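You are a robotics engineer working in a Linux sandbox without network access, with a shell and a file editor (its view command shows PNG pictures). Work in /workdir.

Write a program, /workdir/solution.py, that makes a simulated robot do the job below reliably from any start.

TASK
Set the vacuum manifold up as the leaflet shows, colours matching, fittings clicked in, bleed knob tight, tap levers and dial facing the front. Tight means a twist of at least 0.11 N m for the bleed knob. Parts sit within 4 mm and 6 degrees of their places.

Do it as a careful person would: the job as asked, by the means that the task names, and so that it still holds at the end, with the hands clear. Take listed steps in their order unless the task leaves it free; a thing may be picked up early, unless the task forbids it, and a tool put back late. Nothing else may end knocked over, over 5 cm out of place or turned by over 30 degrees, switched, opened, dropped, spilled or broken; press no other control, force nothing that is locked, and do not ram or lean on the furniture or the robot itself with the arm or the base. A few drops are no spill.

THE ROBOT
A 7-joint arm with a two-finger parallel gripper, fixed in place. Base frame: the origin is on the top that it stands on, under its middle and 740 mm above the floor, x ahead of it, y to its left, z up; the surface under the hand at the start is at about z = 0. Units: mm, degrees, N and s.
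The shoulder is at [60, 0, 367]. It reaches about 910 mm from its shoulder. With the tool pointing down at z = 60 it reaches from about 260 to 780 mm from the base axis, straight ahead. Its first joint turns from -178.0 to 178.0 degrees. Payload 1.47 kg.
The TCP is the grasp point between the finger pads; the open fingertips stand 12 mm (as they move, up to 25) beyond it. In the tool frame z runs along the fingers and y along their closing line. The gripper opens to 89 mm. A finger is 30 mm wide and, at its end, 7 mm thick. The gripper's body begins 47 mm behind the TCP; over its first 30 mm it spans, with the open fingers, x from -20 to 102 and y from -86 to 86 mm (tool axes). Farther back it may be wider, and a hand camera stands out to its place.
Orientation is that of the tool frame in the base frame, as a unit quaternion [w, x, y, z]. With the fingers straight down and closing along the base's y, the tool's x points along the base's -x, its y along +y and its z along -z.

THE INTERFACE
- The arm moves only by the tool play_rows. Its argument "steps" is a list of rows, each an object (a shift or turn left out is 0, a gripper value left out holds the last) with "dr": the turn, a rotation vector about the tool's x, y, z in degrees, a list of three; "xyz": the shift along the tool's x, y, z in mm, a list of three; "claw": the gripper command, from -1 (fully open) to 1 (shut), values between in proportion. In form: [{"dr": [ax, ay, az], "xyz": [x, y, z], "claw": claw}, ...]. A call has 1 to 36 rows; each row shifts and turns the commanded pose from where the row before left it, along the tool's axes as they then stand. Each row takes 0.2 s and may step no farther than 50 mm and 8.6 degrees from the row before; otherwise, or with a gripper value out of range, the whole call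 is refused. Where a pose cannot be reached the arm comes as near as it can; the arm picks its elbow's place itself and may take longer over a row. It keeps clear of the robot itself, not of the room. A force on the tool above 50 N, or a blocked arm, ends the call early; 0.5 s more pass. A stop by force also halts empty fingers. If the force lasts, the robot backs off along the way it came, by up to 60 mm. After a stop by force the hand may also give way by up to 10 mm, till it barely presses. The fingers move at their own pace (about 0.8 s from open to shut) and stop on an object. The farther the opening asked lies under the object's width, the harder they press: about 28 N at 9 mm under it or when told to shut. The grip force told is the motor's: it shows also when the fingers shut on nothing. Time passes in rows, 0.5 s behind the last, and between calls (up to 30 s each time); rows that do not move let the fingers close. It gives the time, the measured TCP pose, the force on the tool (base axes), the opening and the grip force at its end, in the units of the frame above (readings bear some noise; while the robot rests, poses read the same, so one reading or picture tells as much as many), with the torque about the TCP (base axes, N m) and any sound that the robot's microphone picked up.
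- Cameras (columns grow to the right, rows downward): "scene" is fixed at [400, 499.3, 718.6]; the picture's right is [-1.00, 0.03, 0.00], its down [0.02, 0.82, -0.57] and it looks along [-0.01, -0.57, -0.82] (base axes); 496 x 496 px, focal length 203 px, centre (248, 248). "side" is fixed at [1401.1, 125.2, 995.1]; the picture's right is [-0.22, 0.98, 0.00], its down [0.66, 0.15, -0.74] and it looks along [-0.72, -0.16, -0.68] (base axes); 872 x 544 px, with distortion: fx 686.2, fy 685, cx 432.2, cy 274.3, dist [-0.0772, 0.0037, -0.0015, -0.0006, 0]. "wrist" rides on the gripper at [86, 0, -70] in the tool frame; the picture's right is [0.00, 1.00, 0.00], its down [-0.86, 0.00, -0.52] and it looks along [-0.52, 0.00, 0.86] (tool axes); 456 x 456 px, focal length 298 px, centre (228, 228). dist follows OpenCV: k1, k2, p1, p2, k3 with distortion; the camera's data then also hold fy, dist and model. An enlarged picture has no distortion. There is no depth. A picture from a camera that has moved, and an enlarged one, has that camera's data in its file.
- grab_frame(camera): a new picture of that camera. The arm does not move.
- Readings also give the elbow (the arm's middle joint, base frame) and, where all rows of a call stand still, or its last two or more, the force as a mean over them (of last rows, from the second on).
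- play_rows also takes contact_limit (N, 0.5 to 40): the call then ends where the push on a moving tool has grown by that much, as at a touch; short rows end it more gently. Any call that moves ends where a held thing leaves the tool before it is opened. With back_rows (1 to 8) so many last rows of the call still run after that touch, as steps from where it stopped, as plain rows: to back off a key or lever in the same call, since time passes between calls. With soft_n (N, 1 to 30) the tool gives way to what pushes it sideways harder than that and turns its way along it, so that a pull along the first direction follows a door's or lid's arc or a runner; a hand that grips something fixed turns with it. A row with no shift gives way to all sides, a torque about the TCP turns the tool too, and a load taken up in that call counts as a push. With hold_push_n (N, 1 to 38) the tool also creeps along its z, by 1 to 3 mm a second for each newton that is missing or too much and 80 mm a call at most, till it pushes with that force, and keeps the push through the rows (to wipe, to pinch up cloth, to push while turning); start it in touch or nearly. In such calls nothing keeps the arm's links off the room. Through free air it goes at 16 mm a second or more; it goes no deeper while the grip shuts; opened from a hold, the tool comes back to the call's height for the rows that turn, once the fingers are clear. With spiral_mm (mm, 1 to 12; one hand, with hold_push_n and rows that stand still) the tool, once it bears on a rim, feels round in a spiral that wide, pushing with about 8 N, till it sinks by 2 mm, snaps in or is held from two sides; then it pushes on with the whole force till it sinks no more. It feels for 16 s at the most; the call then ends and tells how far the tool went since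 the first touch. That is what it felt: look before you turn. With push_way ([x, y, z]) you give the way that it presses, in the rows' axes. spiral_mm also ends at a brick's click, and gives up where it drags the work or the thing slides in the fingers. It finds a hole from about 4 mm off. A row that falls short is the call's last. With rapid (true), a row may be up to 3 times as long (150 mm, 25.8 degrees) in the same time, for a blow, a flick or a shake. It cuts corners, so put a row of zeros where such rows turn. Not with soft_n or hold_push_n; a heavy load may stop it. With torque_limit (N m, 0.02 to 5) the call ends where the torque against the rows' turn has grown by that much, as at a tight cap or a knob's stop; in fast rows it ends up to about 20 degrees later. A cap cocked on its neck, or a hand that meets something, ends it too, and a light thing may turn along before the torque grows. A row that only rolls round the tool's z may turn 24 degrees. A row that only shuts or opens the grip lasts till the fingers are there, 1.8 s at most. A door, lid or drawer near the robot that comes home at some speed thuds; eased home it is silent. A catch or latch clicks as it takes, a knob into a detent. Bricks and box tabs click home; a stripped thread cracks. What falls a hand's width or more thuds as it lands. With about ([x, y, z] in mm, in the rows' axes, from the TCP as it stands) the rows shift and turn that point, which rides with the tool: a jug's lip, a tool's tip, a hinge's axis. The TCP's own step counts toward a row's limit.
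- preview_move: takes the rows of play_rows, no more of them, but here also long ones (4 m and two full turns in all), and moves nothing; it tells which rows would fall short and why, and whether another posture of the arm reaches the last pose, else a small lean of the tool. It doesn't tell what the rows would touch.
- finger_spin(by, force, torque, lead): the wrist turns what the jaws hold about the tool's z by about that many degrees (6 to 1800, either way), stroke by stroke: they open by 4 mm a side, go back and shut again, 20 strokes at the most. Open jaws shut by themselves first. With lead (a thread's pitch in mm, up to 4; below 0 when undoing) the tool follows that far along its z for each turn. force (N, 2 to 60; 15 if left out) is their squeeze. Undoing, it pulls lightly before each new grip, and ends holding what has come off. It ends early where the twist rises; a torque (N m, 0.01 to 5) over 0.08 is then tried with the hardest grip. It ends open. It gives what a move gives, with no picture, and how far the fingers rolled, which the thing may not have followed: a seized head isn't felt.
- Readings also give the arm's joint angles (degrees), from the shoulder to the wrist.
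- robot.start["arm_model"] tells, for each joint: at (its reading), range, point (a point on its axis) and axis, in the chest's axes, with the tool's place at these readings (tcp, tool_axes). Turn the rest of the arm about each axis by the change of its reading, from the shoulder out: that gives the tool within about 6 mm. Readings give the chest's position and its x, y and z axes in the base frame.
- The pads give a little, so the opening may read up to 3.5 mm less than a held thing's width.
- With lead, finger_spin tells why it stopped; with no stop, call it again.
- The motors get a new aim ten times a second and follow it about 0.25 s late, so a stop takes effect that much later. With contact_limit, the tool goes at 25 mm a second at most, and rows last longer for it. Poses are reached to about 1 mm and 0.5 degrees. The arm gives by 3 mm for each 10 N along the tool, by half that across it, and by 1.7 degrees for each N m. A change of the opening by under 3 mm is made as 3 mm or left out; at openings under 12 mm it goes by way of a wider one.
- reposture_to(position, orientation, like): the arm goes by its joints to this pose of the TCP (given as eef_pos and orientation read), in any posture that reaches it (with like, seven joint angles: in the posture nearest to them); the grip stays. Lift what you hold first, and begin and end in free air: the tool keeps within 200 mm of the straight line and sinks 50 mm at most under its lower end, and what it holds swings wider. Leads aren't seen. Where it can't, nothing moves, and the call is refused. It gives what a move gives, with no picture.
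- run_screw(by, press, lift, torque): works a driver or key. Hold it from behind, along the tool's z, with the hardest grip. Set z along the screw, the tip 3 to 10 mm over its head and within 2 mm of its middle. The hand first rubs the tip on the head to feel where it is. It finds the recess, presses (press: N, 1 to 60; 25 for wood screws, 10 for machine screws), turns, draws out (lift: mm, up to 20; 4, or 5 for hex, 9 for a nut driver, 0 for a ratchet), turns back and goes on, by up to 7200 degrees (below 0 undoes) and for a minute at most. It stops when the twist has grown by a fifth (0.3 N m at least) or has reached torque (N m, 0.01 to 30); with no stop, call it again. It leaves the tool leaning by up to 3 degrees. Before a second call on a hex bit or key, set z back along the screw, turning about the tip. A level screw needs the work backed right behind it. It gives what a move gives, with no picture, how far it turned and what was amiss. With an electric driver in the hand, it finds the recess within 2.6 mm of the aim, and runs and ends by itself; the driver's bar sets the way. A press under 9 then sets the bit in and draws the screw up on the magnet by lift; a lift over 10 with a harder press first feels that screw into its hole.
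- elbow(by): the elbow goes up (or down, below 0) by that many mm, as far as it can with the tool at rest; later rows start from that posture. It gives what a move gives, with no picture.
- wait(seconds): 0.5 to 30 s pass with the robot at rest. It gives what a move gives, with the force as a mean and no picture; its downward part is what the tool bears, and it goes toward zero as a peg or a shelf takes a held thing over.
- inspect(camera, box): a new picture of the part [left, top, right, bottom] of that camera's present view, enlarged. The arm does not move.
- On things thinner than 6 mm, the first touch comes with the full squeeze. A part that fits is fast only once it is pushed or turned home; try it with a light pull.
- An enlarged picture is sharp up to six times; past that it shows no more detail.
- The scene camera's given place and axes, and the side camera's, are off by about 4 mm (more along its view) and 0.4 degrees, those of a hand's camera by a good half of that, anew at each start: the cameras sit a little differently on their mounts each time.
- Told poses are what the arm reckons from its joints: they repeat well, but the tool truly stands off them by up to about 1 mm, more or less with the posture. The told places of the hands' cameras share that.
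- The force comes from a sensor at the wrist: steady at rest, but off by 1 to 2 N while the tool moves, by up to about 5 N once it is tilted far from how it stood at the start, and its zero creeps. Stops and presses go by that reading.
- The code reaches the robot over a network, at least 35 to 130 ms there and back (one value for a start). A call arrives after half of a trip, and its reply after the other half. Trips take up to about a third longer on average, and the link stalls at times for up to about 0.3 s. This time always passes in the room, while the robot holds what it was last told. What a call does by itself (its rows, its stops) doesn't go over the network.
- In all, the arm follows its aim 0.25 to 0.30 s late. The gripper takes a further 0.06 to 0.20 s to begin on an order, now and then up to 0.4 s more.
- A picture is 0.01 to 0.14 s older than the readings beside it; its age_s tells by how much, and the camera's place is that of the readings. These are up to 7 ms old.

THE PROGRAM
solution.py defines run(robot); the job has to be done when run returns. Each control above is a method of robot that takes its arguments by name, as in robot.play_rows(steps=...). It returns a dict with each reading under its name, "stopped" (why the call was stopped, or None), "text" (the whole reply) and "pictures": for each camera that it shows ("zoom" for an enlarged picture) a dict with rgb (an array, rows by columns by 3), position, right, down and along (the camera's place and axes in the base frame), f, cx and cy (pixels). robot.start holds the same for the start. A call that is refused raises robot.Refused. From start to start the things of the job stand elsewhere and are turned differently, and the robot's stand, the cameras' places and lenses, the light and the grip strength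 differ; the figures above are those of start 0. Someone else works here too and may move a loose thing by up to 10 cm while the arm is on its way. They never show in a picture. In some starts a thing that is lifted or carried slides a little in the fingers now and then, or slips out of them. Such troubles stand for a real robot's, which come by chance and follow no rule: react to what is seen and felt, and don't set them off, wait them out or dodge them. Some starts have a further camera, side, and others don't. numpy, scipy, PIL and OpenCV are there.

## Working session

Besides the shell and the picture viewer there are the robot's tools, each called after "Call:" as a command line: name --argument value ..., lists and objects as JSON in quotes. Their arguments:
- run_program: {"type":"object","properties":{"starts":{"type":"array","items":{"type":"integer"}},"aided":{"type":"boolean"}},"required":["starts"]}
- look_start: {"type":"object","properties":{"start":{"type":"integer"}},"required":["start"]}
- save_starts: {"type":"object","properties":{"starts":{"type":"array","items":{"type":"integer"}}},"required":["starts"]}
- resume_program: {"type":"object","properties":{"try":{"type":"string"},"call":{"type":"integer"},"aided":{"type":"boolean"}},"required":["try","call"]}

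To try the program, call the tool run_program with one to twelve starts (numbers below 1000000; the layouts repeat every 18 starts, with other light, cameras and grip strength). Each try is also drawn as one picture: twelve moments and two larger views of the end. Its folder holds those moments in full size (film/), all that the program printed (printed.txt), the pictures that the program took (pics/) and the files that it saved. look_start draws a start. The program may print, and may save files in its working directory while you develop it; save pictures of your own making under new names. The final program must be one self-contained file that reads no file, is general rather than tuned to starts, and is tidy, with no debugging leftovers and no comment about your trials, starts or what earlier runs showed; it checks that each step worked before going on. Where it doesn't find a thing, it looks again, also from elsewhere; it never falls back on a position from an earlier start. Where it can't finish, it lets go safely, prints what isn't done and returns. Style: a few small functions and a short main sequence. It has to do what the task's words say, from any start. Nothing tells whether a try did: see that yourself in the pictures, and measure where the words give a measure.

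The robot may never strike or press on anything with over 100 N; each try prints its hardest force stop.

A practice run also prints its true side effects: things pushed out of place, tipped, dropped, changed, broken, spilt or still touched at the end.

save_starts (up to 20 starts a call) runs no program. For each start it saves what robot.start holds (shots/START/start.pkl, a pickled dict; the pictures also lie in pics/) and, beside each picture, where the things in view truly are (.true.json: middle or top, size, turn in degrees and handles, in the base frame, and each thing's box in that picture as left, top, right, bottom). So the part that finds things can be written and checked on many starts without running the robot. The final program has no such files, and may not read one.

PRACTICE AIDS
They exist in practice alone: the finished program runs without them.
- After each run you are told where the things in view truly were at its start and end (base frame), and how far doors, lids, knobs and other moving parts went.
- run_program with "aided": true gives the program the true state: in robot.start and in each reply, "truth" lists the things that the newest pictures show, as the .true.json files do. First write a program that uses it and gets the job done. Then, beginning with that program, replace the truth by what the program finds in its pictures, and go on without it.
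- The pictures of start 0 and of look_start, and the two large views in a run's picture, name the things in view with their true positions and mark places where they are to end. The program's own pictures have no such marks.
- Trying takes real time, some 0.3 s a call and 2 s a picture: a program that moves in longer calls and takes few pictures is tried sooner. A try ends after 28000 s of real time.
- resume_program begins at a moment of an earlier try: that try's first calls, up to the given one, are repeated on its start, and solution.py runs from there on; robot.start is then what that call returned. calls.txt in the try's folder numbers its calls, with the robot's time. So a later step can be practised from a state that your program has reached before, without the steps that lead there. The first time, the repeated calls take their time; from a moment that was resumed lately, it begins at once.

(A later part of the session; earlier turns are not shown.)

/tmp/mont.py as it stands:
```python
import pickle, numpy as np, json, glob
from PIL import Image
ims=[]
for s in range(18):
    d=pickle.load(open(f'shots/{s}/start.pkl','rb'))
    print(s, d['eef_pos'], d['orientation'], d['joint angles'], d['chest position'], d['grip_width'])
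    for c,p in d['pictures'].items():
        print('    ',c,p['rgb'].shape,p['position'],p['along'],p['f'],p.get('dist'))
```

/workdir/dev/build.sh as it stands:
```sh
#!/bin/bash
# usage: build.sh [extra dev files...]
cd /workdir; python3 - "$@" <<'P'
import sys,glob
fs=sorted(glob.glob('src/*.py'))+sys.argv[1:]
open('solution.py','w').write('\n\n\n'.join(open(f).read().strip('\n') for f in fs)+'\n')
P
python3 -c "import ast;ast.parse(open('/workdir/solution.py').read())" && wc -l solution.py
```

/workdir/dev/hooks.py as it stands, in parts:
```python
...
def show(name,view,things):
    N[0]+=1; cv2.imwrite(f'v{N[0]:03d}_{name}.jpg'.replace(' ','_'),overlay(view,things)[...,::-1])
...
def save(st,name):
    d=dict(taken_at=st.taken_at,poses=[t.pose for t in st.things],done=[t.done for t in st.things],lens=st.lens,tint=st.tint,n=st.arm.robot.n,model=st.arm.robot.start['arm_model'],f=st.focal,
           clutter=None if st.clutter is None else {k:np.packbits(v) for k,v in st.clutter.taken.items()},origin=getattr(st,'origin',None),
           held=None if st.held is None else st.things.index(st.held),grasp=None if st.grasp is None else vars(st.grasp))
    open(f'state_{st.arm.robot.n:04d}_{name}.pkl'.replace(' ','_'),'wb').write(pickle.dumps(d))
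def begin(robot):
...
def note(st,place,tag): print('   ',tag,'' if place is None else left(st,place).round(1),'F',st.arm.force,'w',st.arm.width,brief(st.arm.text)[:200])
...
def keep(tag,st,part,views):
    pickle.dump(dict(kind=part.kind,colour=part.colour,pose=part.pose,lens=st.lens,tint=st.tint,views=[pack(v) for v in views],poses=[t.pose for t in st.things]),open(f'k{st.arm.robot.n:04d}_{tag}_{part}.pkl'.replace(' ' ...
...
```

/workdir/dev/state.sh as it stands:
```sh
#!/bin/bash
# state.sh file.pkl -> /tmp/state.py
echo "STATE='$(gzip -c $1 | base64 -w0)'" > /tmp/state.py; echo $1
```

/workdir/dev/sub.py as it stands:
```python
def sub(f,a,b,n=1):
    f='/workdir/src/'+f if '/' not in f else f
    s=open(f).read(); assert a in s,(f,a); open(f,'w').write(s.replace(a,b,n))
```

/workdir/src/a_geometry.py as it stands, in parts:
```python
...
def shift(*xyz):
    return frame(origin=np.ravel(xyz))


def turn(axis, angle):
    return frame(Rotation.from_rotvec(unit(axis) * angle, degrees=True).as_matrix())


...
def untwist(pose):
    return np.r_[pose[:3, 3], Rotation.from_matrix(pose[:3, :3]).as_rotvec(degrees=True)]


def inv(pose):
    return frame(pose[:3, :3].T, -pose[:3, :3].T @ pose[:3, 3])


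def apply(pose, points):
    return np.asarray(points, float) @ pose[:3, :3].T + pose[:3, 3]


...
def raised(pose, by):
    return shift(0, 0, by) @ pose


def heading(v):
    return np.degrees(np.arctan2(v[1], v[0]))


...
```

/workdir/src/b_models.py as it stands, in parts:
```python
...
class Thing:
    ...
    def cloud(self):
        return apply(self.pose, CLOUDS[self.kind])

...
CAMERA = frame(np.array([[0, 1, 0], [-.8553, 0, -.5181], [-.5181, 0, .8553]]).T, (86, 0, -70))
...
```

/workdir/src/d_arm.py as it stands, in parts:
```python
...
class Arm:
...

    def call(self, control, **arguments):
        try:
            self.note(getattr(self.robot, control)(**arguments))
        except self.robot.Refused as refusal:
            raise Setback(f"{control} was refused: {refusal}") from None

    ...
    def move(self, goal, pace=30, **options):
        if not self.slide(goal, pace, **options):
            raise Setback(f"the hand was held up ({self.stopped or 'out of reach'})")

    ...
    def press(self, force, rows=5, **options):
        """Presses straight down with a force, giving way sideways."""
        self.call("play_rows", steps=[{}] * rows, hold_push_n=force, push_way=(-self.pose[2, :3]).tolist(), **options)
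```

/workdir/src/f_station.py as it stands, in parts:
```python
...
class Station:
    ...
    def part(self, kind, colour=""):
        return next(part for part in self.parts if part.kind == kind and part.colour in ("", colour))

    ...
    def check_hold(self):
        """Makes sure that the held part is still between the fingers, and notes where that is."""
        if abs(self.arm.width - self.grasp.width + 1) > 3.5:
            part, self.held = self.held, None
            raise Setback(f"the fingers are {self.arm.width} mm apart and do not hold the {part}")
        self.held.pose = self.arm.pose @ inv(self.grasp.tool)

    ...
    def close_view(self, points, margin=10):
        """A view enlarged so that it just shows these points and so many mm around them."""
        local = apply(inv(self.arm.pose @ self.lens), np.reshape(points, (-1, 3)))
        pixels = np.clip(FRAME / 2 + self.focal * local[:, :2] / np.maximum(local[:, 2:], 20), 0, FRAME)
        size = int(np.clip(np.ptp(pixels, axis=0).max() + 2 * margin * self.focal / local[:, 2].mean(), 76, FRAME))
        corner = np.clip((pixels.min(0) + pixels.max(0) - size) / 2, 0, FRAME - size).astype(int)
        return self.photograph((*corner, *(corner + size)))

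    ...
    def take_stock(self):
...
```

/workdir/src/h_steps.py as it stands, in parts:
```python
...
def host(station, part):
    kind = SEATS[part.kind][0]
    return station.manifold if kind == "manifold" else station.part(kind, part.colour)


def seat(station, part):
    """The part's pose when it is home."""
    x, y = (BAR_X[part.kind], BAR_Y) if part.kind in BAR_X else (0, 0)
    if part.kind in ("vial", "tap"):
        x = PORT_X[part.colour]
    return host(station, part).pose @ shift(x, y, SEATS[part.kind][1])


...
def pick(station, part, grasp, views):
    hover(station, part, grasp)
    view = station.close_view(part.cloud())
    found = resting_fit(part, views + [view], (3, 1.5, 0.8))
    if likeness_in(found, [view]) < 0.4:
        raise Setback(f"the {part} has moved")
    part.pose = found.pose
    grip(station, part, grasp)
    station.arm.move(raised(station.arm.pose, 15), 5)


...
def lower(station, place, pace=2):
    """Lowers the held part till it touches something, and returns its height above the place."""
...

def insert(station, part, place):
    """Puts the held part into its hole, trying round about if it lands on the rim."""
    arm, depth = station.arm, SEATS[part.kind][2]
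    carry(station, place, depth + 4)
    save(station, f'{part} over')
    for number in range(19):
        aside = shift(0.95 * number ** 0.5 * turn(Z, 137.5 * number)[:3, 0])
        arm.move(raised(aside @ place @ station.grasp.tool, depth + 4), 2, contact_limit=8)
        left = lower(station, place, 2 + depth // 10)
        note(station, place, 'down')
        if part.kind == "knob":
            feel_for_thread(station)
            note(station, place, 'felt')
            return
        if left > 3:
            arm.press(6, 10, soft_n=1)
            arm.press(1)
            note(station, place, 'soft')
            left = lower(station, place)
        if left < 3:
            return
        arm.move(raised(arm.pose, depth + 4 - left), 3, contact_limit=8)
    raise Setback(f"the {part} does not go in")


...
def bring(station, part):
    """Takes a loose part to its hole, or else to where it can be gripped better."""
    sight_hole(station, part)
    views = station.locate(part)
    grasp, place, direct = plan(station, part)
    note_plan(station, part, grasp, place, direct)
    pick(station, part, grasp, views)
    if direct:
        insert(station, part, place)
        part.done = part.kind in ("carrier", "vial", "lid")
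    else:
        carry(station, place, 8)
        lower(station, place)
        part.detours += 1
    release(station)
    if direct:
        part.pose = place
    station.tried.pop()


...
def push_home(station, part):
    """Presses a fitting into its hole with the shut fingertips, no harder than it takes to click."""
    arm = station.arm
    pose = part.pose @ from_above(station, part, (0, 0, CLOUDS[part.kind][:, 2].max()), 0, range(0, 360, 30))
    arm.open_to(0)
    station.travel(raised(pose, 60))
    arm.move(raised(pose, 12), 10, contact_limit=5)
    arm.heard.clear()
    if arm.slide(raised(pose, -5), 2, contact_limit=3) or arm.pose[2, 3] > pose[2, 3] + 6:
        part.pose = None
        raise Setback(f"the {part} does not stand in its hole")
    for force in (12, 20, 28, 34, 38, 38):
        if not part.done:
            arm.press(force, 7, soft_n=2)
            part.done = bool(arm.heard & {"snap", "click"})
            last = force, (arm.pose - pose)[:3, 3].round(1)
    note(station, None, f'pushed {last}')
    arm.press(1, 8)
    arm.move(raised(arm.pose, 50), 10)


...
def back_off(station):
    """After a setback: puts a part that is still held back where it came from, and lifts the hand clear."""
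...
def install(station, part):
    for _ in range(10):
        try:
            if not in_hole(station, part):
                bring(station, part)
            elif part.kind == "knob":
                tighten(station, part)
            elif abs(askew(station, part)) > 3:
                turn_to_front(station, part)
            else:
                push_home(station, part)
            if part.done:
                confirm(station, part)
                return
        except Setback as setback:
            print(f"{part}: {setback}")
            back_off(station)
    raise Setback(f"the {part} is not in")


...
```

```bash
cd /workdir; sed -n '/red cartridge #/,$p' runs/027_start0/printed.txt | head -70 | cut -c1-170
```

```text
red cartridge #814 DETOUR slants 0 0 w 17.4 31.4 lik 0.88
    held 0.64 firm [-0.5  0.6  0.1] 0.64 slid [-1.3  1.2 -0.2] 0.65 lik 0.61
  host lid [-0.3  0.3  0.1] lik 0.89 2
red cartridge #845 direct slants 60 30 w 17.4 31.4 lik 0.86
    held 0.18 firm [ 0.2  0.3 -0. ] 0.17 slid [-0.1  0.8  0.4] 0.17 lik 0.35
    down [-0.4 -0.2  6.6] F [-0.1  0.7  1.5] w 16.4 row 6: touch
    soft [-0.4  0.1  6.2] F [-0.7  0.7  1. ] w 16.4 
    down [0.7 0.2 6.8] F [-0.4  0.8  0.8] w 16.4 row 6: touch
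    soft [1.4 0.3 6.4] F [-0.2  1.1  2.1] w 16.4 
    down [-0.3  1.2  6.8] F [-0.4  1.3  0.4] w 16.4 row 6: touch
    soft [0.8 0.6 6.7] F [-0.1  0.9  2.1] w 16.4 
    down [-1.5 -1.8  7.2] F [-0.6  1.   0.5] w 16.4 row 6: touch
    soft [-0.6 -2.2  7.1] F [0.9 0.8 1.9] w 16.4 
    down [1.2 0.3 6.4] F [0.  1.  0.7] w 16.4 row 7: touch
    soft [1.  0.3 5.9] F [1.1 0.7 1.8] w 16.4 
    down [-2.2  1.7  7.2] F [-0.5  0.9  0.3] w 16.4 row 5: touch
    soft [-1.7  1.6  7.1] F [0.7 0.8 1.8] w 16.4 
    down [ 1.1 -2.3  7. ] F [-0.1  1.1 -0.2] w 16.4 row 6: touch
    soft [ 1.  -2.1  7. ] F [0.9 0.7 1.7] w 16.4 
    down [0.6 2.2 7.2] F [-0.1  0.5  0. ] w 16.4 row 5: touch
    soft [1.8 1.9 7.1] F [0.6 0.6 2. ] w 16.4 
    down [-2.2 -0.3  7. ] F [-0.5  0.9  0.1] w 16.4 row 6: touch
    soft [-1.3 -0.2  6.7] F [-0.2  0.8  0.2] w 16.4 
    down [ 3.1 -1.2  7. ] F [-0.2  0.7 -0.3] w 16.4 row 5: touch
    soft [ 3.6 -1.3  6.9] F [2.1 0.6 1.5] w 16.4 
    down [-0.7  2.8  7. ] F [-0.4  1.   0.1] w 16.4 row 6: touch
    soft [-0.3  2.   6.9] F [0.1 0.1 2.1] w 16.4 
    down [-0.7 -2.6  7.1] F [-0.4  1.   0.1] w 16.4 row 6: touch
    soft [ 0.7 -3.1  6.9] F [0.6 1.1 2.1] w 16.4 
    down [2.6 2.2 7.1] F [-0.3  0.7 -0.1] w 16.4 row 5: touch
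    soft [3.2 1.7 7.1] F [1.8 1.2 1.3] w 16.4 
    down [-3.3  0.9  7. ] F [-0.5  1.2  0.1] w 16.4 row 5: touch
    soft [-2.6  0.1  7.1] F [-0.2  0.8  0.6] w 16.4 
    down [ 2.1 -2.5  6.9] F [-0.3  0.9  0.1] w 16.4 row 6: touch
    soft [ 2.9 -2.5  7.1] F [1.8 0.2 1.3] w 16.4 
    down [0.5 3.1 7.1] F [0.  1.4 0.1] w 16.4 row 6: touch
    soft [1.6 2.9 7.1] F [0.3 1.4 0.6] w 16.4 
    down [-3.4 -3.   7. ] F [-0.3  1.2  0. ] w 16.4 row 5: touch
    soft [-2.  -3.1  7.1] F [0.1 0.8 0.4] w 16.4 
    down [ 3.9 -0.1  7. ] F [-0.6  0.9 -0.1] w 16.4 row 5: touch
    soft [5.2 0.1 7. ] F [-0.8  1.1  2. ] w 16.4 
    down [-2.6  2.2  6.9] F [-0.7  1.2  0. ] w 16.4 row 6: touch
    soft [-1.2  2.   7. ] F [0.9 0.8 1.8] w 16.4 
red cartridge: the red cartridge does not go in
  host lid [ 0.1 -0.2  0. ] lik 0.88 2
red cartridge #996 direct slants 38 52 w 17.4 31.4 lik 0.81
    held 0.44 firm [-0.6  1.  -0. ] 0.75 slid [-1.1  1.6 -0.2] 0.74 lik 0.27
    down [-0.4  0.4  8.2] F [-0.7  1.1  0.3] w 16.8 row 5: touch
    soft [-0.2  0.4  7.8] F [-0.6  0.7  0.5] w 16.8 
    down [-0.1 -0.1  8.1] F [-0.8  1.1  1.1] w 16.8 row 5: touch
    soft [ 0.2 -0.3  7.8] F [-0.7  0.9  2.5] w 16.8 
    down [-1.   1.1  8.5] F [-1.  1.  0.] w 16.8 row 5: touch
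    soft [0.8 1.2 8.1] F [-0.4  0.7  2.2] w 16.8 
    down [-1.1 -0.2  7.9] F [-1.   0.7  0.5] w 16.8 row 5: touch
    soft [-0.5 -0.3  7.7] F [-0.8  0.7  1.2] w 16.8 
    down [1.7 0.8 8.6] F [-0.3  0.9 -0.1] w 16.8 row 5: touch
    soft [2.  0.5 8.6] F [0.4 0.8 1.5] w 16.8 
    down [-1.8  0.9  8.5] F [-1.1  0.8  0.1] w 16.4 row 5: touch
    soft [-0.6  0.9  7.8] F [0.3 0.3 1.9] w 16.4 
    down [ 0.8 -2.1  8.7] F [-0.7  0.6 -0.3] w 16.4 row 4: touch
    soft [ 1.9 -2.   8.7] F [-0.3  0.7 -0.4] w 16.4 
    down [1.1 1.9 8.8] F [-1.1  0.8  0. ] w 16.4 row 4: touch
    soft [1.9 1.6 8.7] F [-1.1  0.9  1.7] w 16.4 
    down [-1.5 -0.9  8.7] F [-0.9  0.6 -0.2] w 16.4 row 5: touch
    soft [-0.6 -0.7  7.8] F [ 0.4 -0.1  1.7] w 16.4 
    down [ 2.5 -0.4  9. ] F [-0.7  1.   0.2] w 16.4 row 5: touch
    soft [ 2.9 -0.7  8.6] F [0.4 0.4 1.8] w 16.4 
    down [-1.6  3.2  8.7] F [-0.7  1.1  0. ] w 16.4 row 5: touch
    soft [-0.2  3.   8.8] F [-0.4  1.2  0.3] w 16.4 
    down [-1.2 -3.1  9. ] F [-1.2  1.   0.1] w 16.4 row 5: touch
```

```bash
cd /workdir; cat dev/mont.py; rm -f /tmp/m.png; python3 dev/mont.py /tmp/m.png 3 456 runs/027_start0/v013* runs/027_start0/v014* runs/027_start0/v015* runs/027_start0/v002* runs/027_start0/v003* runs/027_start0/v016*
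```

```text
import sys
from PIL import Image, ImageDraw
def mont(files,out,cols=3,size=None,label=True):
    ims=[Image.open(f).convert('RGB') if isinstance(f,str) else Image.fromarray(f) for f in files]
    if size: ims=[i.resize((size,int(i.height*size/i.width)),Image.LANCZOS) for i in ims]
    w=max(i.width for i in ims); h=max(i.height for i in ims)
    rows=(len(ims)+cols-1)//cols
    M=Image.new('RGB',(w*min(cols,len(ims)),h*rows))
    for k,i in enumerate(ims):
        if label:
            d=ImageDraw.Draw(i); t=files[k].split('/')[-1] if isinstance(files[k],str) else str(k); d.rectangle([0,0,7*len(t),12],fill=(0,0,0)); d.text((2,0),t,fill=(255,255,0))
        M.paste(i,((k%cols)*w,(k//cols)*h))
    M.save(out)
if __name__=='__main__':
    mont(sys.argv[4:],sys.argv[1],int(sys.argv[2]),int(sys.argv[3]) or None)
```

View /tmp/m.png

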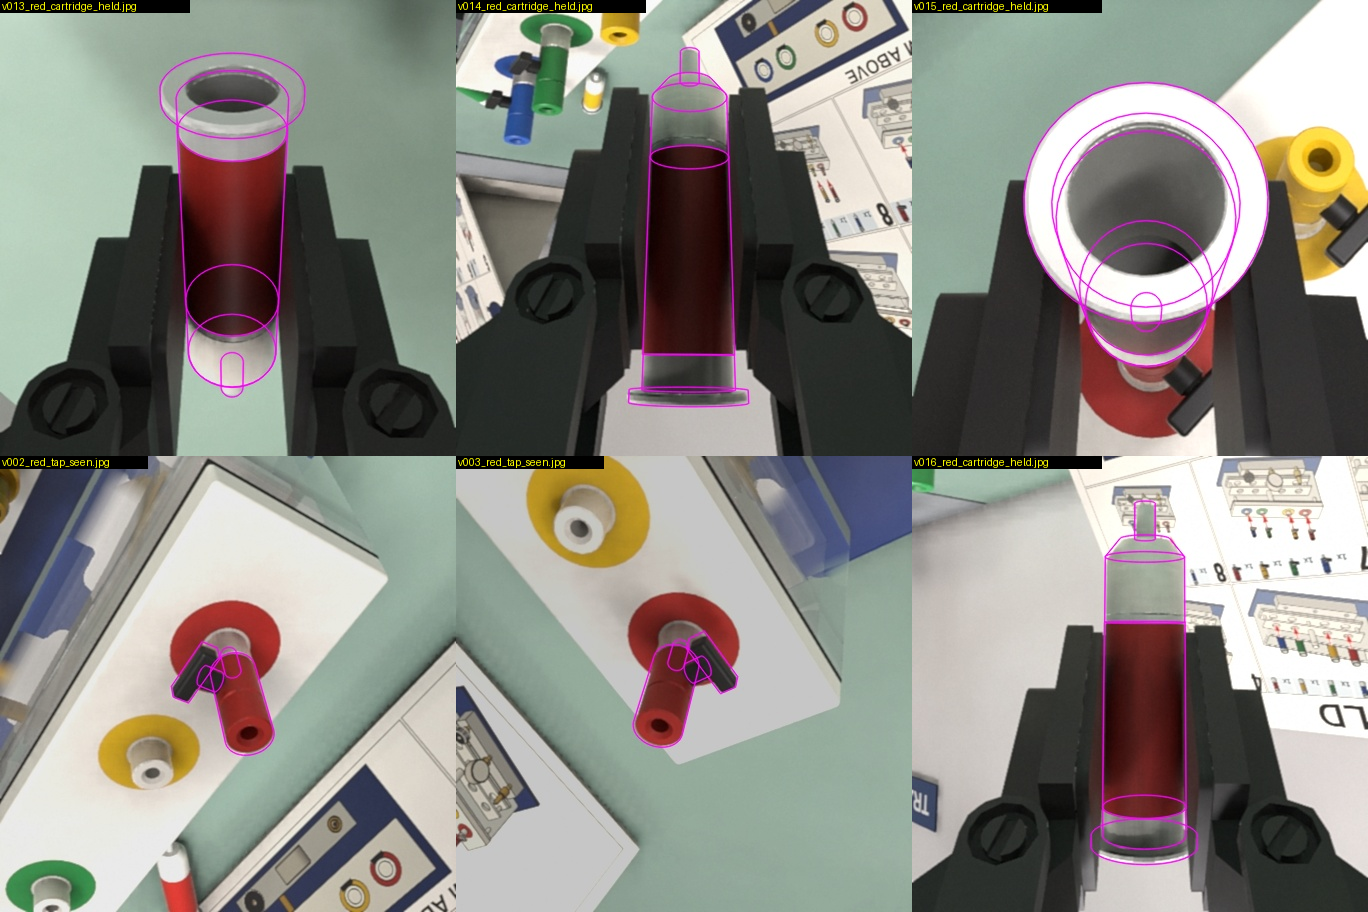

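```bash
cd /workdir; dev/state.sh runs/027_start0/state_0860_red_cartridge_over.pkl; cat > /tmp/x.py <<'E'
def run(robot):
    st=begin(robot); arm=st.arm; part=st.held
    st.check_hold()
    place=seat(st,part)
    k=heading((inv(place)@part.pose)[:3,0]); place=place@turn(Z,round(k/15)*15)
    print('tilt',untwist(inv(place)@part.pose))
    arm.move(raised(shift(0.5,0.2,0)@place@st.grasp.tool,12),2,contact_limit=8)
    lower(st,place); note(st,place,'down')
    show('touch',st.close_view(apply(place,(0,0,8)),15),[part,st.part('tap','red')])
    for f in (6,9,12,16,20,25):
        arm.press(f,10,soft_n=1.5); note(st,place,f'press {f}')
        print(arm.moment)
        st.check_hold()
        show(f'p{f}',st.close_view(apply(place,(0,0,8)),15),[part,st.part('tap','red')])
        if 'snap' in arm.heard: break
    arm.press(1,8); note(st,place,'unloaded')
E
dev/build.sh dev/hooks.py /tmp/state.py /tmp/x.py
```

```text
runs/027_start0/state_0860_red_cartridge_over.pkl
1535 solution.py
```

Call:
resume_program --try "027_start0" --call 860

```text
start 0: the program ran to its end; ended at 1567 s after 16 calls; force stops 0; side effects: sm tube red is still touched; picture: runs/028_start0/film.png
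truly, at the start (base frame, mm): vial carrier middle [770.0, -81.0, 38.0], turned -94.0 degrees; manifold lid middle [678.0, -222.0, 22.0], turned -88.0 degrees; red vial middle [441.0, -41.0, 30.0], turned -175.0 degrees; yellow vial middle [477.0, 23.0, 30.0], turned -148.0 degrees; green vial middle [98.0, -160.0, 30.0], turned 165.0 degrees; blue vial middle [317.0, -25.0, 30.0], turned -172.0 degrees; red tap middle [263.0, -267.0, 28.0], turned 180.0 degrees; red cartridge middle [378.0, -349.0, 9.0], turned 39.0 degrees; yellow tap middle [263.0, -215.0, 28.0], turned 180.0 degrees; yellow cartridge middle [191.0, -353.0, 9.0], turned 19.0 degrees; green tap middle [263.0, -163.0, 28.0], turned 180.0 degrees; green cartridge middle [134.0, -255.0, 9.0], turned -128.0 degrees; blue tap middle [264.0, -111.0, 28.0], turned 180.0 degrees; blue cartridge middle [197.0, -53.0, 9.0], turned 124.0 degrees; brass hose nipple middle [481.0, -308.0, 8.0], turned 115.0 degrees; small dial gauge middle [347.0, 54.0, 11.0], turned 104.0 degrees
truly, at the end (base frame, mm): vial carrier middle [500.0, -233.0, 55.0], turned 0.0 degrees; manifold lid middle [499.0, -231.0, 99.0], turned -179.0 degrees; red vial middle [580.0, -233.0, 51.0], turned 73.0 degrees; red tap middle [578.0, -225.0, 130.0], turned -178.0 degrees; red cartridge middle [578.0, -230.0, 175.0], turned 8.0 degrees; yellow tap middle [535.0, -226.0, 130.0], turned -179.0 degrees; yellow cartridge middle [191.0, -353.0, 9.0], turned 19.0 degrees; green tap middle [463.0, -227.0, 130.0], turned 179.0 degrees; green cartridge middle [134.0, -255.0, 9.0], turned -128.0 degrees; blue tap middle [418.0, -227.0, 130.0], turned -178.0 degrees; blue cartridge middle [197.0, -53.0, 9.0], turned 124.0 degrees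; brass hose nipple middle [566.0, -167.0, 45.0], turned 30.0 degrees; small dial gauge middle [500.0, -167.0, 53.0], turned -180.0 degrees; bleed knob middle [434.0, -167.0, 41.0], turned -65.0 degrees; manifold tank middle [500.0, -209.0, 49.0], turned -180.0 degrees; valve part block middle [500.0, -98.0, 9.0], turned -180.0 degrees
tilt [-0.19  0.19 11.56 -0.1   0.02 -0.18]
    down [-1.4 -0.1  6.4] F [-0.3  0.7  0.6] w 16.4 row 6: touch
    press 6 [-1.  -0.1  6.1] F [-0.4  0.9  4.7] w 16.4 
[-0.13  0.05  0.05]
    press 9 [-0.9 -0.1  6. ] F [-1.4  1.7  8.3] w 16.4 
[-0.15  0.14  0.05]
    press 12 [-0.5 -0.2  4.9] F [-1.   0.7 10.5] w 16.4 
[-0.2   0.17  0.05]
    press 16 [ 0.1 -0.4  3.1] F [-0.4  1.2 16.4] w 16.4 
[-0.28  0.24  0.06]
    press 20 [ 0.2 -0.2  2.4] F [-0.4  0.8 19.2] w 16.4 
[-0.35  0.28  0.08]
    press 25 [ 0.3  0.  -1.3] F [-1.1  1.4 25.5] w 16.4 heard: snap
[-0.33  0.32  0.07]
    unloaded [ 0.3 -2.2 -1.2] F [ 5.7 -0.7  1.6] w 16.4
```

```bash
cd /workdir; sed -n '1,/red cartridge #/p' runs/027_start0/printed.txt | cut -c1-170; echo; grep -n -i "cartridge" -A7 runs/025_start0/printed.txt | cut -c1-190 | head -70
```

```text
  host lid [-0.4  0.5  0.3] lik 0.93 2
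red tap #608 direct slants 0 0 w 22 36 lik 0.84
    held 0.50 firm [-0.4 -0.1  0. ] 0.58 slid [-2.1  2.  -2.6] 0.60 lik 0.84
    down [ 0.2 -0.1  0.9] F [-0.1  0.6  0.9] w 22.4 row 8: touch
    pushed (34, array([ 0.5, -0.2,  0.1]))  F [-2.2  1.8 35. ] w 0.0 heard: snap
    seen [ 1.4 -0.5 -0.2  1.   0.2  1. ] lik 0.72 2
  host lid [ 1.5 -0.9  0.1] lik 0.92 2
yellow tap #663 direct slants 0 0 w 22 36 lik 0.74
    held 0.57 firm [-0.1 -0.1  0. ] 0.58 slid [-2.1  2.5 -1. ] 0.59 lik 0.89
    down [-0.8  0.5  1.4] F [0.3 0.4 0.7] w 22.0 row 8: touch
    pushed (20, array([ 0.9, -0.7,  0.5]))  F [-1.2  1.5 19.4] w 0.0 heard: snap
    seen [-0.4  0.3 -0.4  0.6  0.2 -0.1] lik 0.73 2
  host lid [-0.   0.2  0. ] lik 0.94 2
green tap #713 direct slants 15 15 w 12.6 26.6 lik 0.74
    held 0.36 firm [-0.1  0.1  0. ] 0.37 slid [-4.8  6.8  2.8] 0.39 lik 0.55
    down [-0.5  0.1  1.7] F [0.5 0.6 0.8] w 12.4 row 8: touch
    pushed (28, array([0. , 0.1, 0.6]))  F [-1.5  1.  25.9] w 0.0 heard: snap
    seen [-0.5  0.2 -0.4  0.5  0.1 -0.5] lik 0.70 2
  host lid [-0.1  0.1  0.1] lik 0.92 2
blue tap #764 direct slants 15 15 w 12.6 26.6 lik 0.85
    held 0.46 firm [-0.6  1.  -0.1] 0.54 slid [-2.5  3.1  2.5] 0.54 lik 0.75
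    down [0.1 0.6 1.7] F [0.7 0.8 0.6] w 12.4 row 9: touch
    pushed (28, array([ 0.5, -0.2,  0.8]))  F [-2.2  1.7 28. ] w 0.0 heard: snap
    seen [-0.1  0.9 -0.1  0.8  0.1  1.3] lik 0.70 2
  host lid [0.1 0.3 0.1] lik 0.89 2
red cartridge #814 DETOUR slants 0 0 w 17.4 31.4 lik 0.88

40:red cartridge #799 DETOUR slants 0 0 w 17.4 31.4 lik 0.89
41-    held 0.73 firm [-0.   0.7 -0.1] 0.80 slid [-0.2  0.9 -0.3] 0.81 lik 0.71
42:red cartridge #828 direct slants 60 29 w 17.4 31.4 lik 0.89
43-    held 0.41 firm [-0.2  1.3 -0. ] 0.50 slid [-0.6  1.7 -0.9] 0.51 lik 0.41
44-    down [0.5 0.4 6.9] F [ 0.4  1.1 -0.1] w 16.8 row 6: touch
45-    spiral [ 0.8 -5.   4.7] F [1.  0.1 6.9] w 16.8 went: [-0.6, 5.3, -2.2]
46-    down [ 1.9 -4.8  5.5] F [0.8 0.7 1.1] w 16.8 row 3: touch
47-    spiral [ 8.6 -5.9  3.6] F [2.5 0.9 7. ] w 16.8 went: [-6.7, 0.9, -1.9]
48-    down [10.  -6.   4.7] F [2.3 0.7 0.8] w 16.8 row 3: touch
49:red cartridge: the red cartridge does not go in
50:red cartridge #868 direct slants 38 51 w 17.4 31.4 lik 0.89
51-    held 0.73 firm [-0.8  0.7 -0.2] 0.77 slid [-1.3  1.3 -0.4] 0.77 lik 0.26
52-    down [0.1 1.  7.9] F [ 0.6  0.4 -0.2] w 16.8 row 6: touch
53-    spiral [ 2.6 -0.7  5.7] F [ 1.1 -0.6  7. ] w 16.8 went: [-2.0, 1.4, -2.4]
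54-    down [ 2.4 -1.1  6.8] F [0.9 0.7 1.4] w 16.8 row 3: touch
55-    spiral [0.4 4.8 4.5] F [1.9 1.4 6.3] w 16.8 went: [2.0, -7.0, -2.2]
56-    down [1.7 5.9 5.7] F [1.6 1.1 1.6] w 16.8 row 3: touch
57:red cartridge: the red cartridge does not go in
58:red cartridge #906 direct slants 38 51 w 17.4 31.4 lik 0.90
59-    held 0.39 firm [0.7 0.5 0. ] 0.49 slid [-0.1  1.1 -0.3] 0.49 lik 0.54
60-    down [-0.4 -0.3  6.5] F [1.3 0.9 0. ] w 16.8 row 6: touch
61-    spiral [ 0.3 -1.2  4.3] F [2.9 0.  6.9] w 16.8 went: [-0.8, -0.1, -2.3]
62-    down [ 2.5 -1.   4.9] F [1.4 0.5 0.7] w 16.8 row 3: touch
63-    spiral [4.4 6.  3.4] F [1.4 1.1 7.4] w 16.8 went: [-1.1, -7.5, -1.2]
64-    down [5.1 5.9 4.1] F [1.8 0.6 0.7] w 16.8 row 3: touch
65-    press 12 [4.2 5.6 2.6] F [ 1.4  1.5 10.9] w 16.8 
--
70:yellow cartridge #956 direct slants 38 53 w 17.4 31.4 lik 0.89
71-    held 0.72 firm [-0.5  0.5  0. ] 0.77 slid [-0.7  0.8 -0. ] 0.77 lik 0.27
72-    down [-0.6 -1.8  8.7] F [-1.2  0.3  1.6] w 18.0 row 6: touch
73-    spiral [0.4 2.1 4.3] F [-0.4 -3.1  8.6] w 18.0 went: [-2.9, -2.1, -4.7]
74-    down [0.7 0.8 4.8] F [-0.3  0.1  1.3] w 18.0 row 3: touch
75-    spiral [4.6 3.1 2.9] F [0.4 3.5 9.1] w 16.8 went: [-4.6, -2.3, -1.9]
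76-    down [4.6 2.8 3.1] F [-0.6  0.6  0.8] w 16.8 row 4: touch
77-    press 12 [4.1 2.9 2.8] F [-4.5  2.9 11.4] w 16.8 
--
81:green cartridge #1009 DETOUR slants 30 30 w 17.4 25.4 lik 0.90
82-    held 0.39 firm [0.3 0.1 0. ] 0.39 slid [-0.3  1.1 -0.6] 0.40 lik 0.24
83:green cartridge #1038 direct slants 45 44 w 17.4 31.4 lik 0.86
84-    held 0.38 firm [ 0.3  0.7 -0. ] 0.52 slid [-0.1  1.4  0.1] 0.53 lik 0.37
85-    down [0.4 0.3 7.6] F [ 0.7  0.3 -0.3] w 16.8 row 5: touch
86-    spiral [ 2.3 -0.9  3.4] F [2.  4.1 7.5] w 16.8 went: [-1.6, -0.1, -4.6]
87-    down [3.9 1.  3.8] F [1.3 1.8 0.2] w 16.8 row 3: touch
88-    press 12 [ 3.9  0.9 -0.7] F [-0.3  2.2 12.5] w 16.8 heard: snap
89-    seen [  2.7   2.9   0.6   1.2  -0.3 119.5] lik 0.73 2
90:blue cartridge #1075 direct slants 30 59 w 17.4 25.4 lik 0.91
91-    held 0.48 firm [ 0.2  0.4 -0.3] 0.61 slid [-0.6  1.2 -0.7] 0.62 lik 0.46
92-    down [0.6 0.2 8.4] F [ 0.7  0.3 -0.1] w 18.0 row 5: touch
93-    spiral [3.1 4.  4.2] F [-0.6  0.6  6.2] w 16.8 went: [-4.0, -4.1, -4.3]
94-    down [3.  4.3 5.3] F [1.1 0.6 1.3] w 16.8 row 3: touch
95-    spiral [-0.2 -0.5  4. ] F [-3.5 -5.   7.1] w 16.8 went: [4.3, 4.1, -1.0]
96-    down [-0.5 -1.6  5.6] F [ 1.2 -0.7  0.1] w 16.8 row 3: touch
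97:blue cartridge: the blue cartridge does not go in
98:blue cartridge #1115 direct slants 30 59 w 17.4 25.4 lik 0.90
99-    held 0.25 firm [ 0.9  1.2 -0.3] 0.63 slid [-0.   2.1 -0.6] 0.64 lik 0.46
100-    down [0.  0.1 7.2] F [1.4 0.2 1.3] w 16.8 row 6: touch
101-    spiral [2.5 0.9 5.6] F [5.3 3.1 6.7] w 16.8 went: [-2.8, -1.2, -1.1]
102-    down [3.6 1.6 7.3] F [3.2 0.9 1.1] w 16.8 row 3: touch
103-    spiral [3.4 4.3 3.7] F [-1.1  2.4  7.3] w 16.8 went: [0.0, -2.4, -3.7]
104-    down [3.4 4.9 4. ] F [0.9 0.6 0. ] w 16.8 row 2: touch
105-    press 12 [3.2 4.8 3.1] F [-2.3  2.1 12.3] w 16.8 
```

```bash
cd /workdir; rm -f /tmp/m.png; python3 dev/mont.py /tmp/m.png 4 340 runs/028_start0/v0*
```

```text
(no output)
```

View /tmp/m.png

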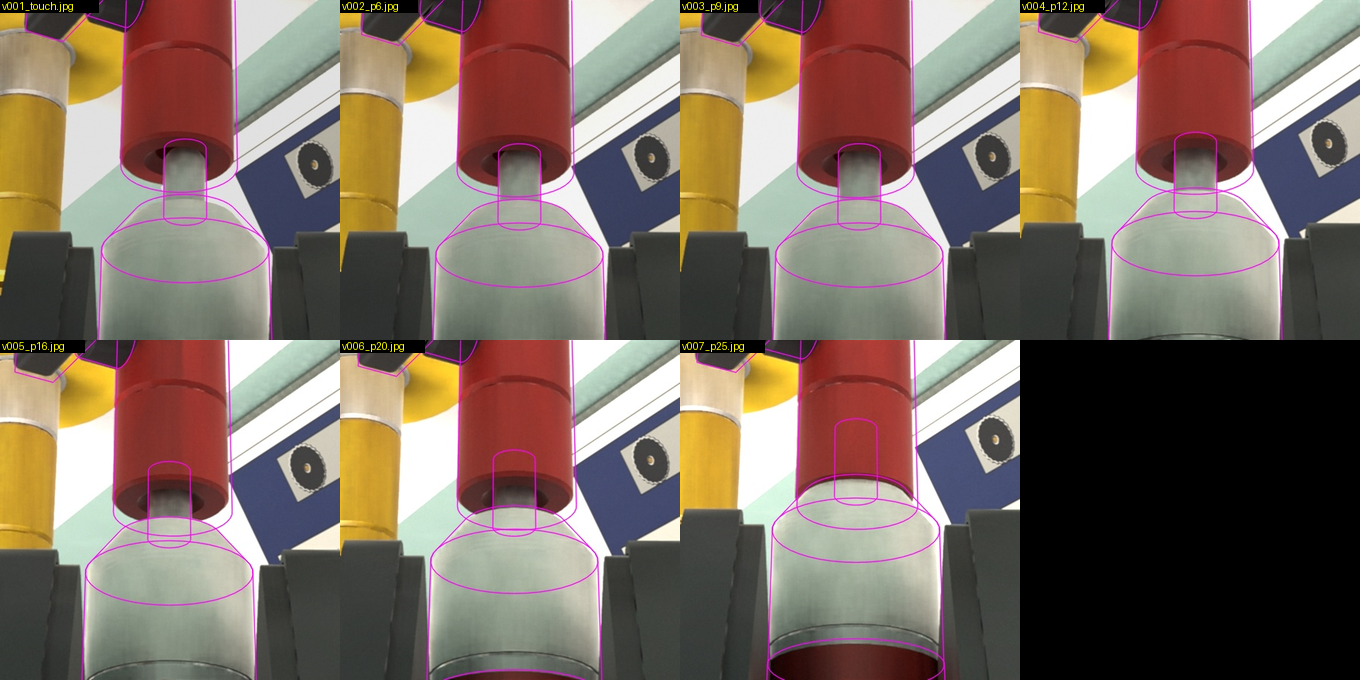

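```bash
cd /workdir
cat /tmp/t3.py; cat /tmp/t1.py; ls runs; ls shots
```

```text
exec(open('/workdir/dev/tv.py').read())
for n in sys.argv[1:]:
    s=Station(FakeRobot(n)); P=pickle.load(open(f'/tmp/poses{n}.pkl','rb'))
    for t,p in zip(s.things,P): t.pose=p
    s.clutter=Clutter(s.manifold.pose); s.clutter.taken=pickle.load(open(f'/tmp/clut{n}.pkl','rb'))
    print('==',n,end=' ')
    for t in s.parts:
        if t.pose is not None:
            t0=time.time(); room=s.cluttered_room(t); c,g,pl=plan_transfer(room,t,places(s,t)); how=''
            if g is None or c>6+5*(t.kind in('gauge','tap')):
                d=plan_detour(room,s.manifold,t,places(s,t),16); how=f'DETOUR(direct {c:.1f})'; c,g,pl=d
            if g is None: print(t,'NONE %.0fs'%(time.time()-t0),end='; ')
            elif c>3 or how: print(f'{t}: {how} {c:.1f} sl {slant(t.pose@g.tool):.0f}/{slant(pl@g.tool):.0f} {time.time()-t0:.0f}s',end='; ')
        t.pose=seat(s,t)
    print()
exec(open('/workdir/dev/tv.py').read())
for f in sorted(glob.glob('runs/00[89]_start*/survey.pkl')):
    n=f.split('start')[1].split('/')[0]
    if len(sys.argv)>1 and n not in sys.argv[1:]: continue
    d=pickle.load(open(f,'rb')); t0=time.time(); s=Station(FakeRobot(n))
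    if 'first' in d:
        tint=bench_tint(d['first']['rgb']); views=[mk(d[u],tint) for u in(-230,50,330)]
        s.manifold.pose=sightings(s.manifold,views,[])[0][1].pose
    else:
        views=[unpack(p,d['lens'],d['tint']) for p in d['views']]; s.manifold.pose=d['M']; tint=d['tint']
    s.leaflet.pose=s.manifold.pose@shift(-20,147,0)
    s.leaflet.pose=fit(s.leaflet,views,(40,30,.05,.02,.02,5),reaches=(50,30,20,10,5,2)).pose
    print('==',n,tint,'leaflet',untwist(inv(s.manifold.pose)@s.leaflet.pose)); s.identify(s.parts,views); out=[]
    for t in s.parts:
        if t.pose is None: out.append(f'{t} NONE'); continue
        e=truth_err(n,t); out.append(f'{t.colour[:1]}{t.kind[:4]} {s.scores[str(t)]:.2f}'+(f' !!{np.linalg.norm(e[:2]):.0f}' if e is not None and np.linalg.norm(e[:2])>7 else '')+(f' {apply(inv(s.manifold.pose),t.middle()).round()} lean {angle_between(t.pose[:3,2],Z):.0f}' if e is None else ''))
    print('  ','; '.join(out),'t',round(time.time()-t0))
    mont([overlay(v,s.things) for v in views],f'/tmp/o{n}.png',3,640)
    pickle.dump([t.pose for t in s.things],open(f'/tmp/poses{n}.pkl','wb'))
    s.clutter=Clutter(s.manifold.pose); s.clutter.update(views,s.known()); pickle.dump(s.clutter.taken,open(f'/tmp/clut{n}.pkl','wb'))
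    im=np.zeros((330,500,3),np.uint8)
    for k,l in enumerate(s.clutter.taken): im[...,k]=255*s.clutter.taken[l]
    for t in s.known():
        q=np.round((apply(inv(s.manifold.pose),t.cloud())[:,:2]+(440,380))/2).astype(int); q=q[(q>=0).all(1)&(q<(500,330)).all(1)]; im[q[:,1],q[:,0]]=np.maximum(im[q[:,1],q[:,0]],70)
    cv2.imwrite(f'/tmp/c{n}.png',im[::-1,:,::-1])
002_start0
003_start0
004_start0
005_start0
006_start0
007_start0
008_start1
008_start11
008_start13
008_start14
008_start2
008_start3
008_start5
008_start8
009_start0
010_start0
011_start0
012_start0
013_start0
014_start0
015_start0
016_start0
017_start0
018_start0
019_start0
020_start0
021_start0
022_start0
023_start0
024_start0
025_start0
026_start0
027_start0
028_start0
0
1
10
11
12
13
14
15
16
17
2
3
4
5
6
7
8
9
```

```bash
cd /workdir; cat > /tmp/e.py <<'E'
import sys; sys.path.insert(0,'dev')
from sub import sub
sub('h_steps.py','''def insert(station, part, place):''','''def work_in(arm):
    """Presses a tight fit together, harder only once it gives way. Tells whether it has sunk in."""
    top = arm.pose[2, 3]
    for force in (8, 13, 18, 24):
        if not arm.clicked() and (force < 20 or arm.pose[2, 3] < top - 2):
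            arm.press(force, 10, soft_n=1.5)
            print('      ', force, round(arm.pose[2, 3] - top, 1), end='')
    sunk = arm.pose[2, 3] < top - 2
    arm.press(1, 8, soft_n=1.5)
    return sunk


def insert(station, part, place):''')
sub('h_steps.py','''        if left > 3:
            arm.press(6, 10, soft_n=1)
            arm.press(1)
''','''        if part.kind == "cartridge":
            sunk = work_in(arm)
            note(station, place, 'worked')
            if sunk:
                return
        elif left > 3:
            arm.press(6, 10, soft_n=1)
            arm.press(1)
''')
sub('h_steps.py','''    for number in range(19):''','''    arm.heard.clear()
    for number in range(13):''')
sub('h_steps.py','''part.done = part.kind in ("carrier", "vial", "lid")
    else''','''part.done = part.kind in ("carrier", "vial", "lid") or station.arm.clicked()
    else''')
sub('h_steps.py','''part.done = bool(arm.heard & {"snap", "click"})''','''part.done = arm.clicked()''')
sub('h_steps.py','''    arm.press(1, 8)
    arm.move(raised(arm.pose, 50), 10)''','''    arm.press(1, 8, soft_n=2)
    arm.move(raised(arm.pose, 50), 10)''')
sub('h_steps.py','''    for _ in range(10):
        try:''','''    for _ in range(7):
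        try:''')
sub('h_steps.py','''    station.arm.move(raised(station.arm.pose, 15), 5)
''','''    note_grip(station)
    station.arm.move(raised(station.arm.pose, 15), 5)
''')
sub('d_arm.py','''    def call(self, control''','''    def clicked(self):
        return bool(self.heard & {"snap", "click"})

    def call(self, control''')
E
python3 /tmp/e.py
cat >> dev/hooks.py <<'E'
def note_grip(st):
    st.check_hold(); v=st.close_view(st.held.cloud()); keep('grip',st,st.held,[v])
E
cat > dev/full.py <<'E'
def run(robot):
    import traceback
    st=begin(robot); arm=st.arm; t0=time.time(); out=[]
    try:
        if st.manifold.pose is None:
            views=st.take_stock(); keep('stock',st,st.manifold,views)
            print('stock',[str(p) for p in st.parts if p.pose is None],'lens',untwist(inv(CAMERA)@st.lens))
        for part in st.parts:
            if not part.done and (host(st,part) is st.manifold or host(st,part).done):
                save(st,str(part))
                try: install(st,part)
                except Setback as e: print('FAILED',e); out.append(str(part))
    except Exception: traceback.print_exc(file=__import__('sys').stdout)
    back_off(st); print('\n'*40+f'calls {st.arm.robot.n} real {time.time()-t0:.0f} cpu {time.process_time():.0f} failed',out)
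E
dev/build.sh dev/hooks.py dev/full.py
```

```text
1554 solution.py
```

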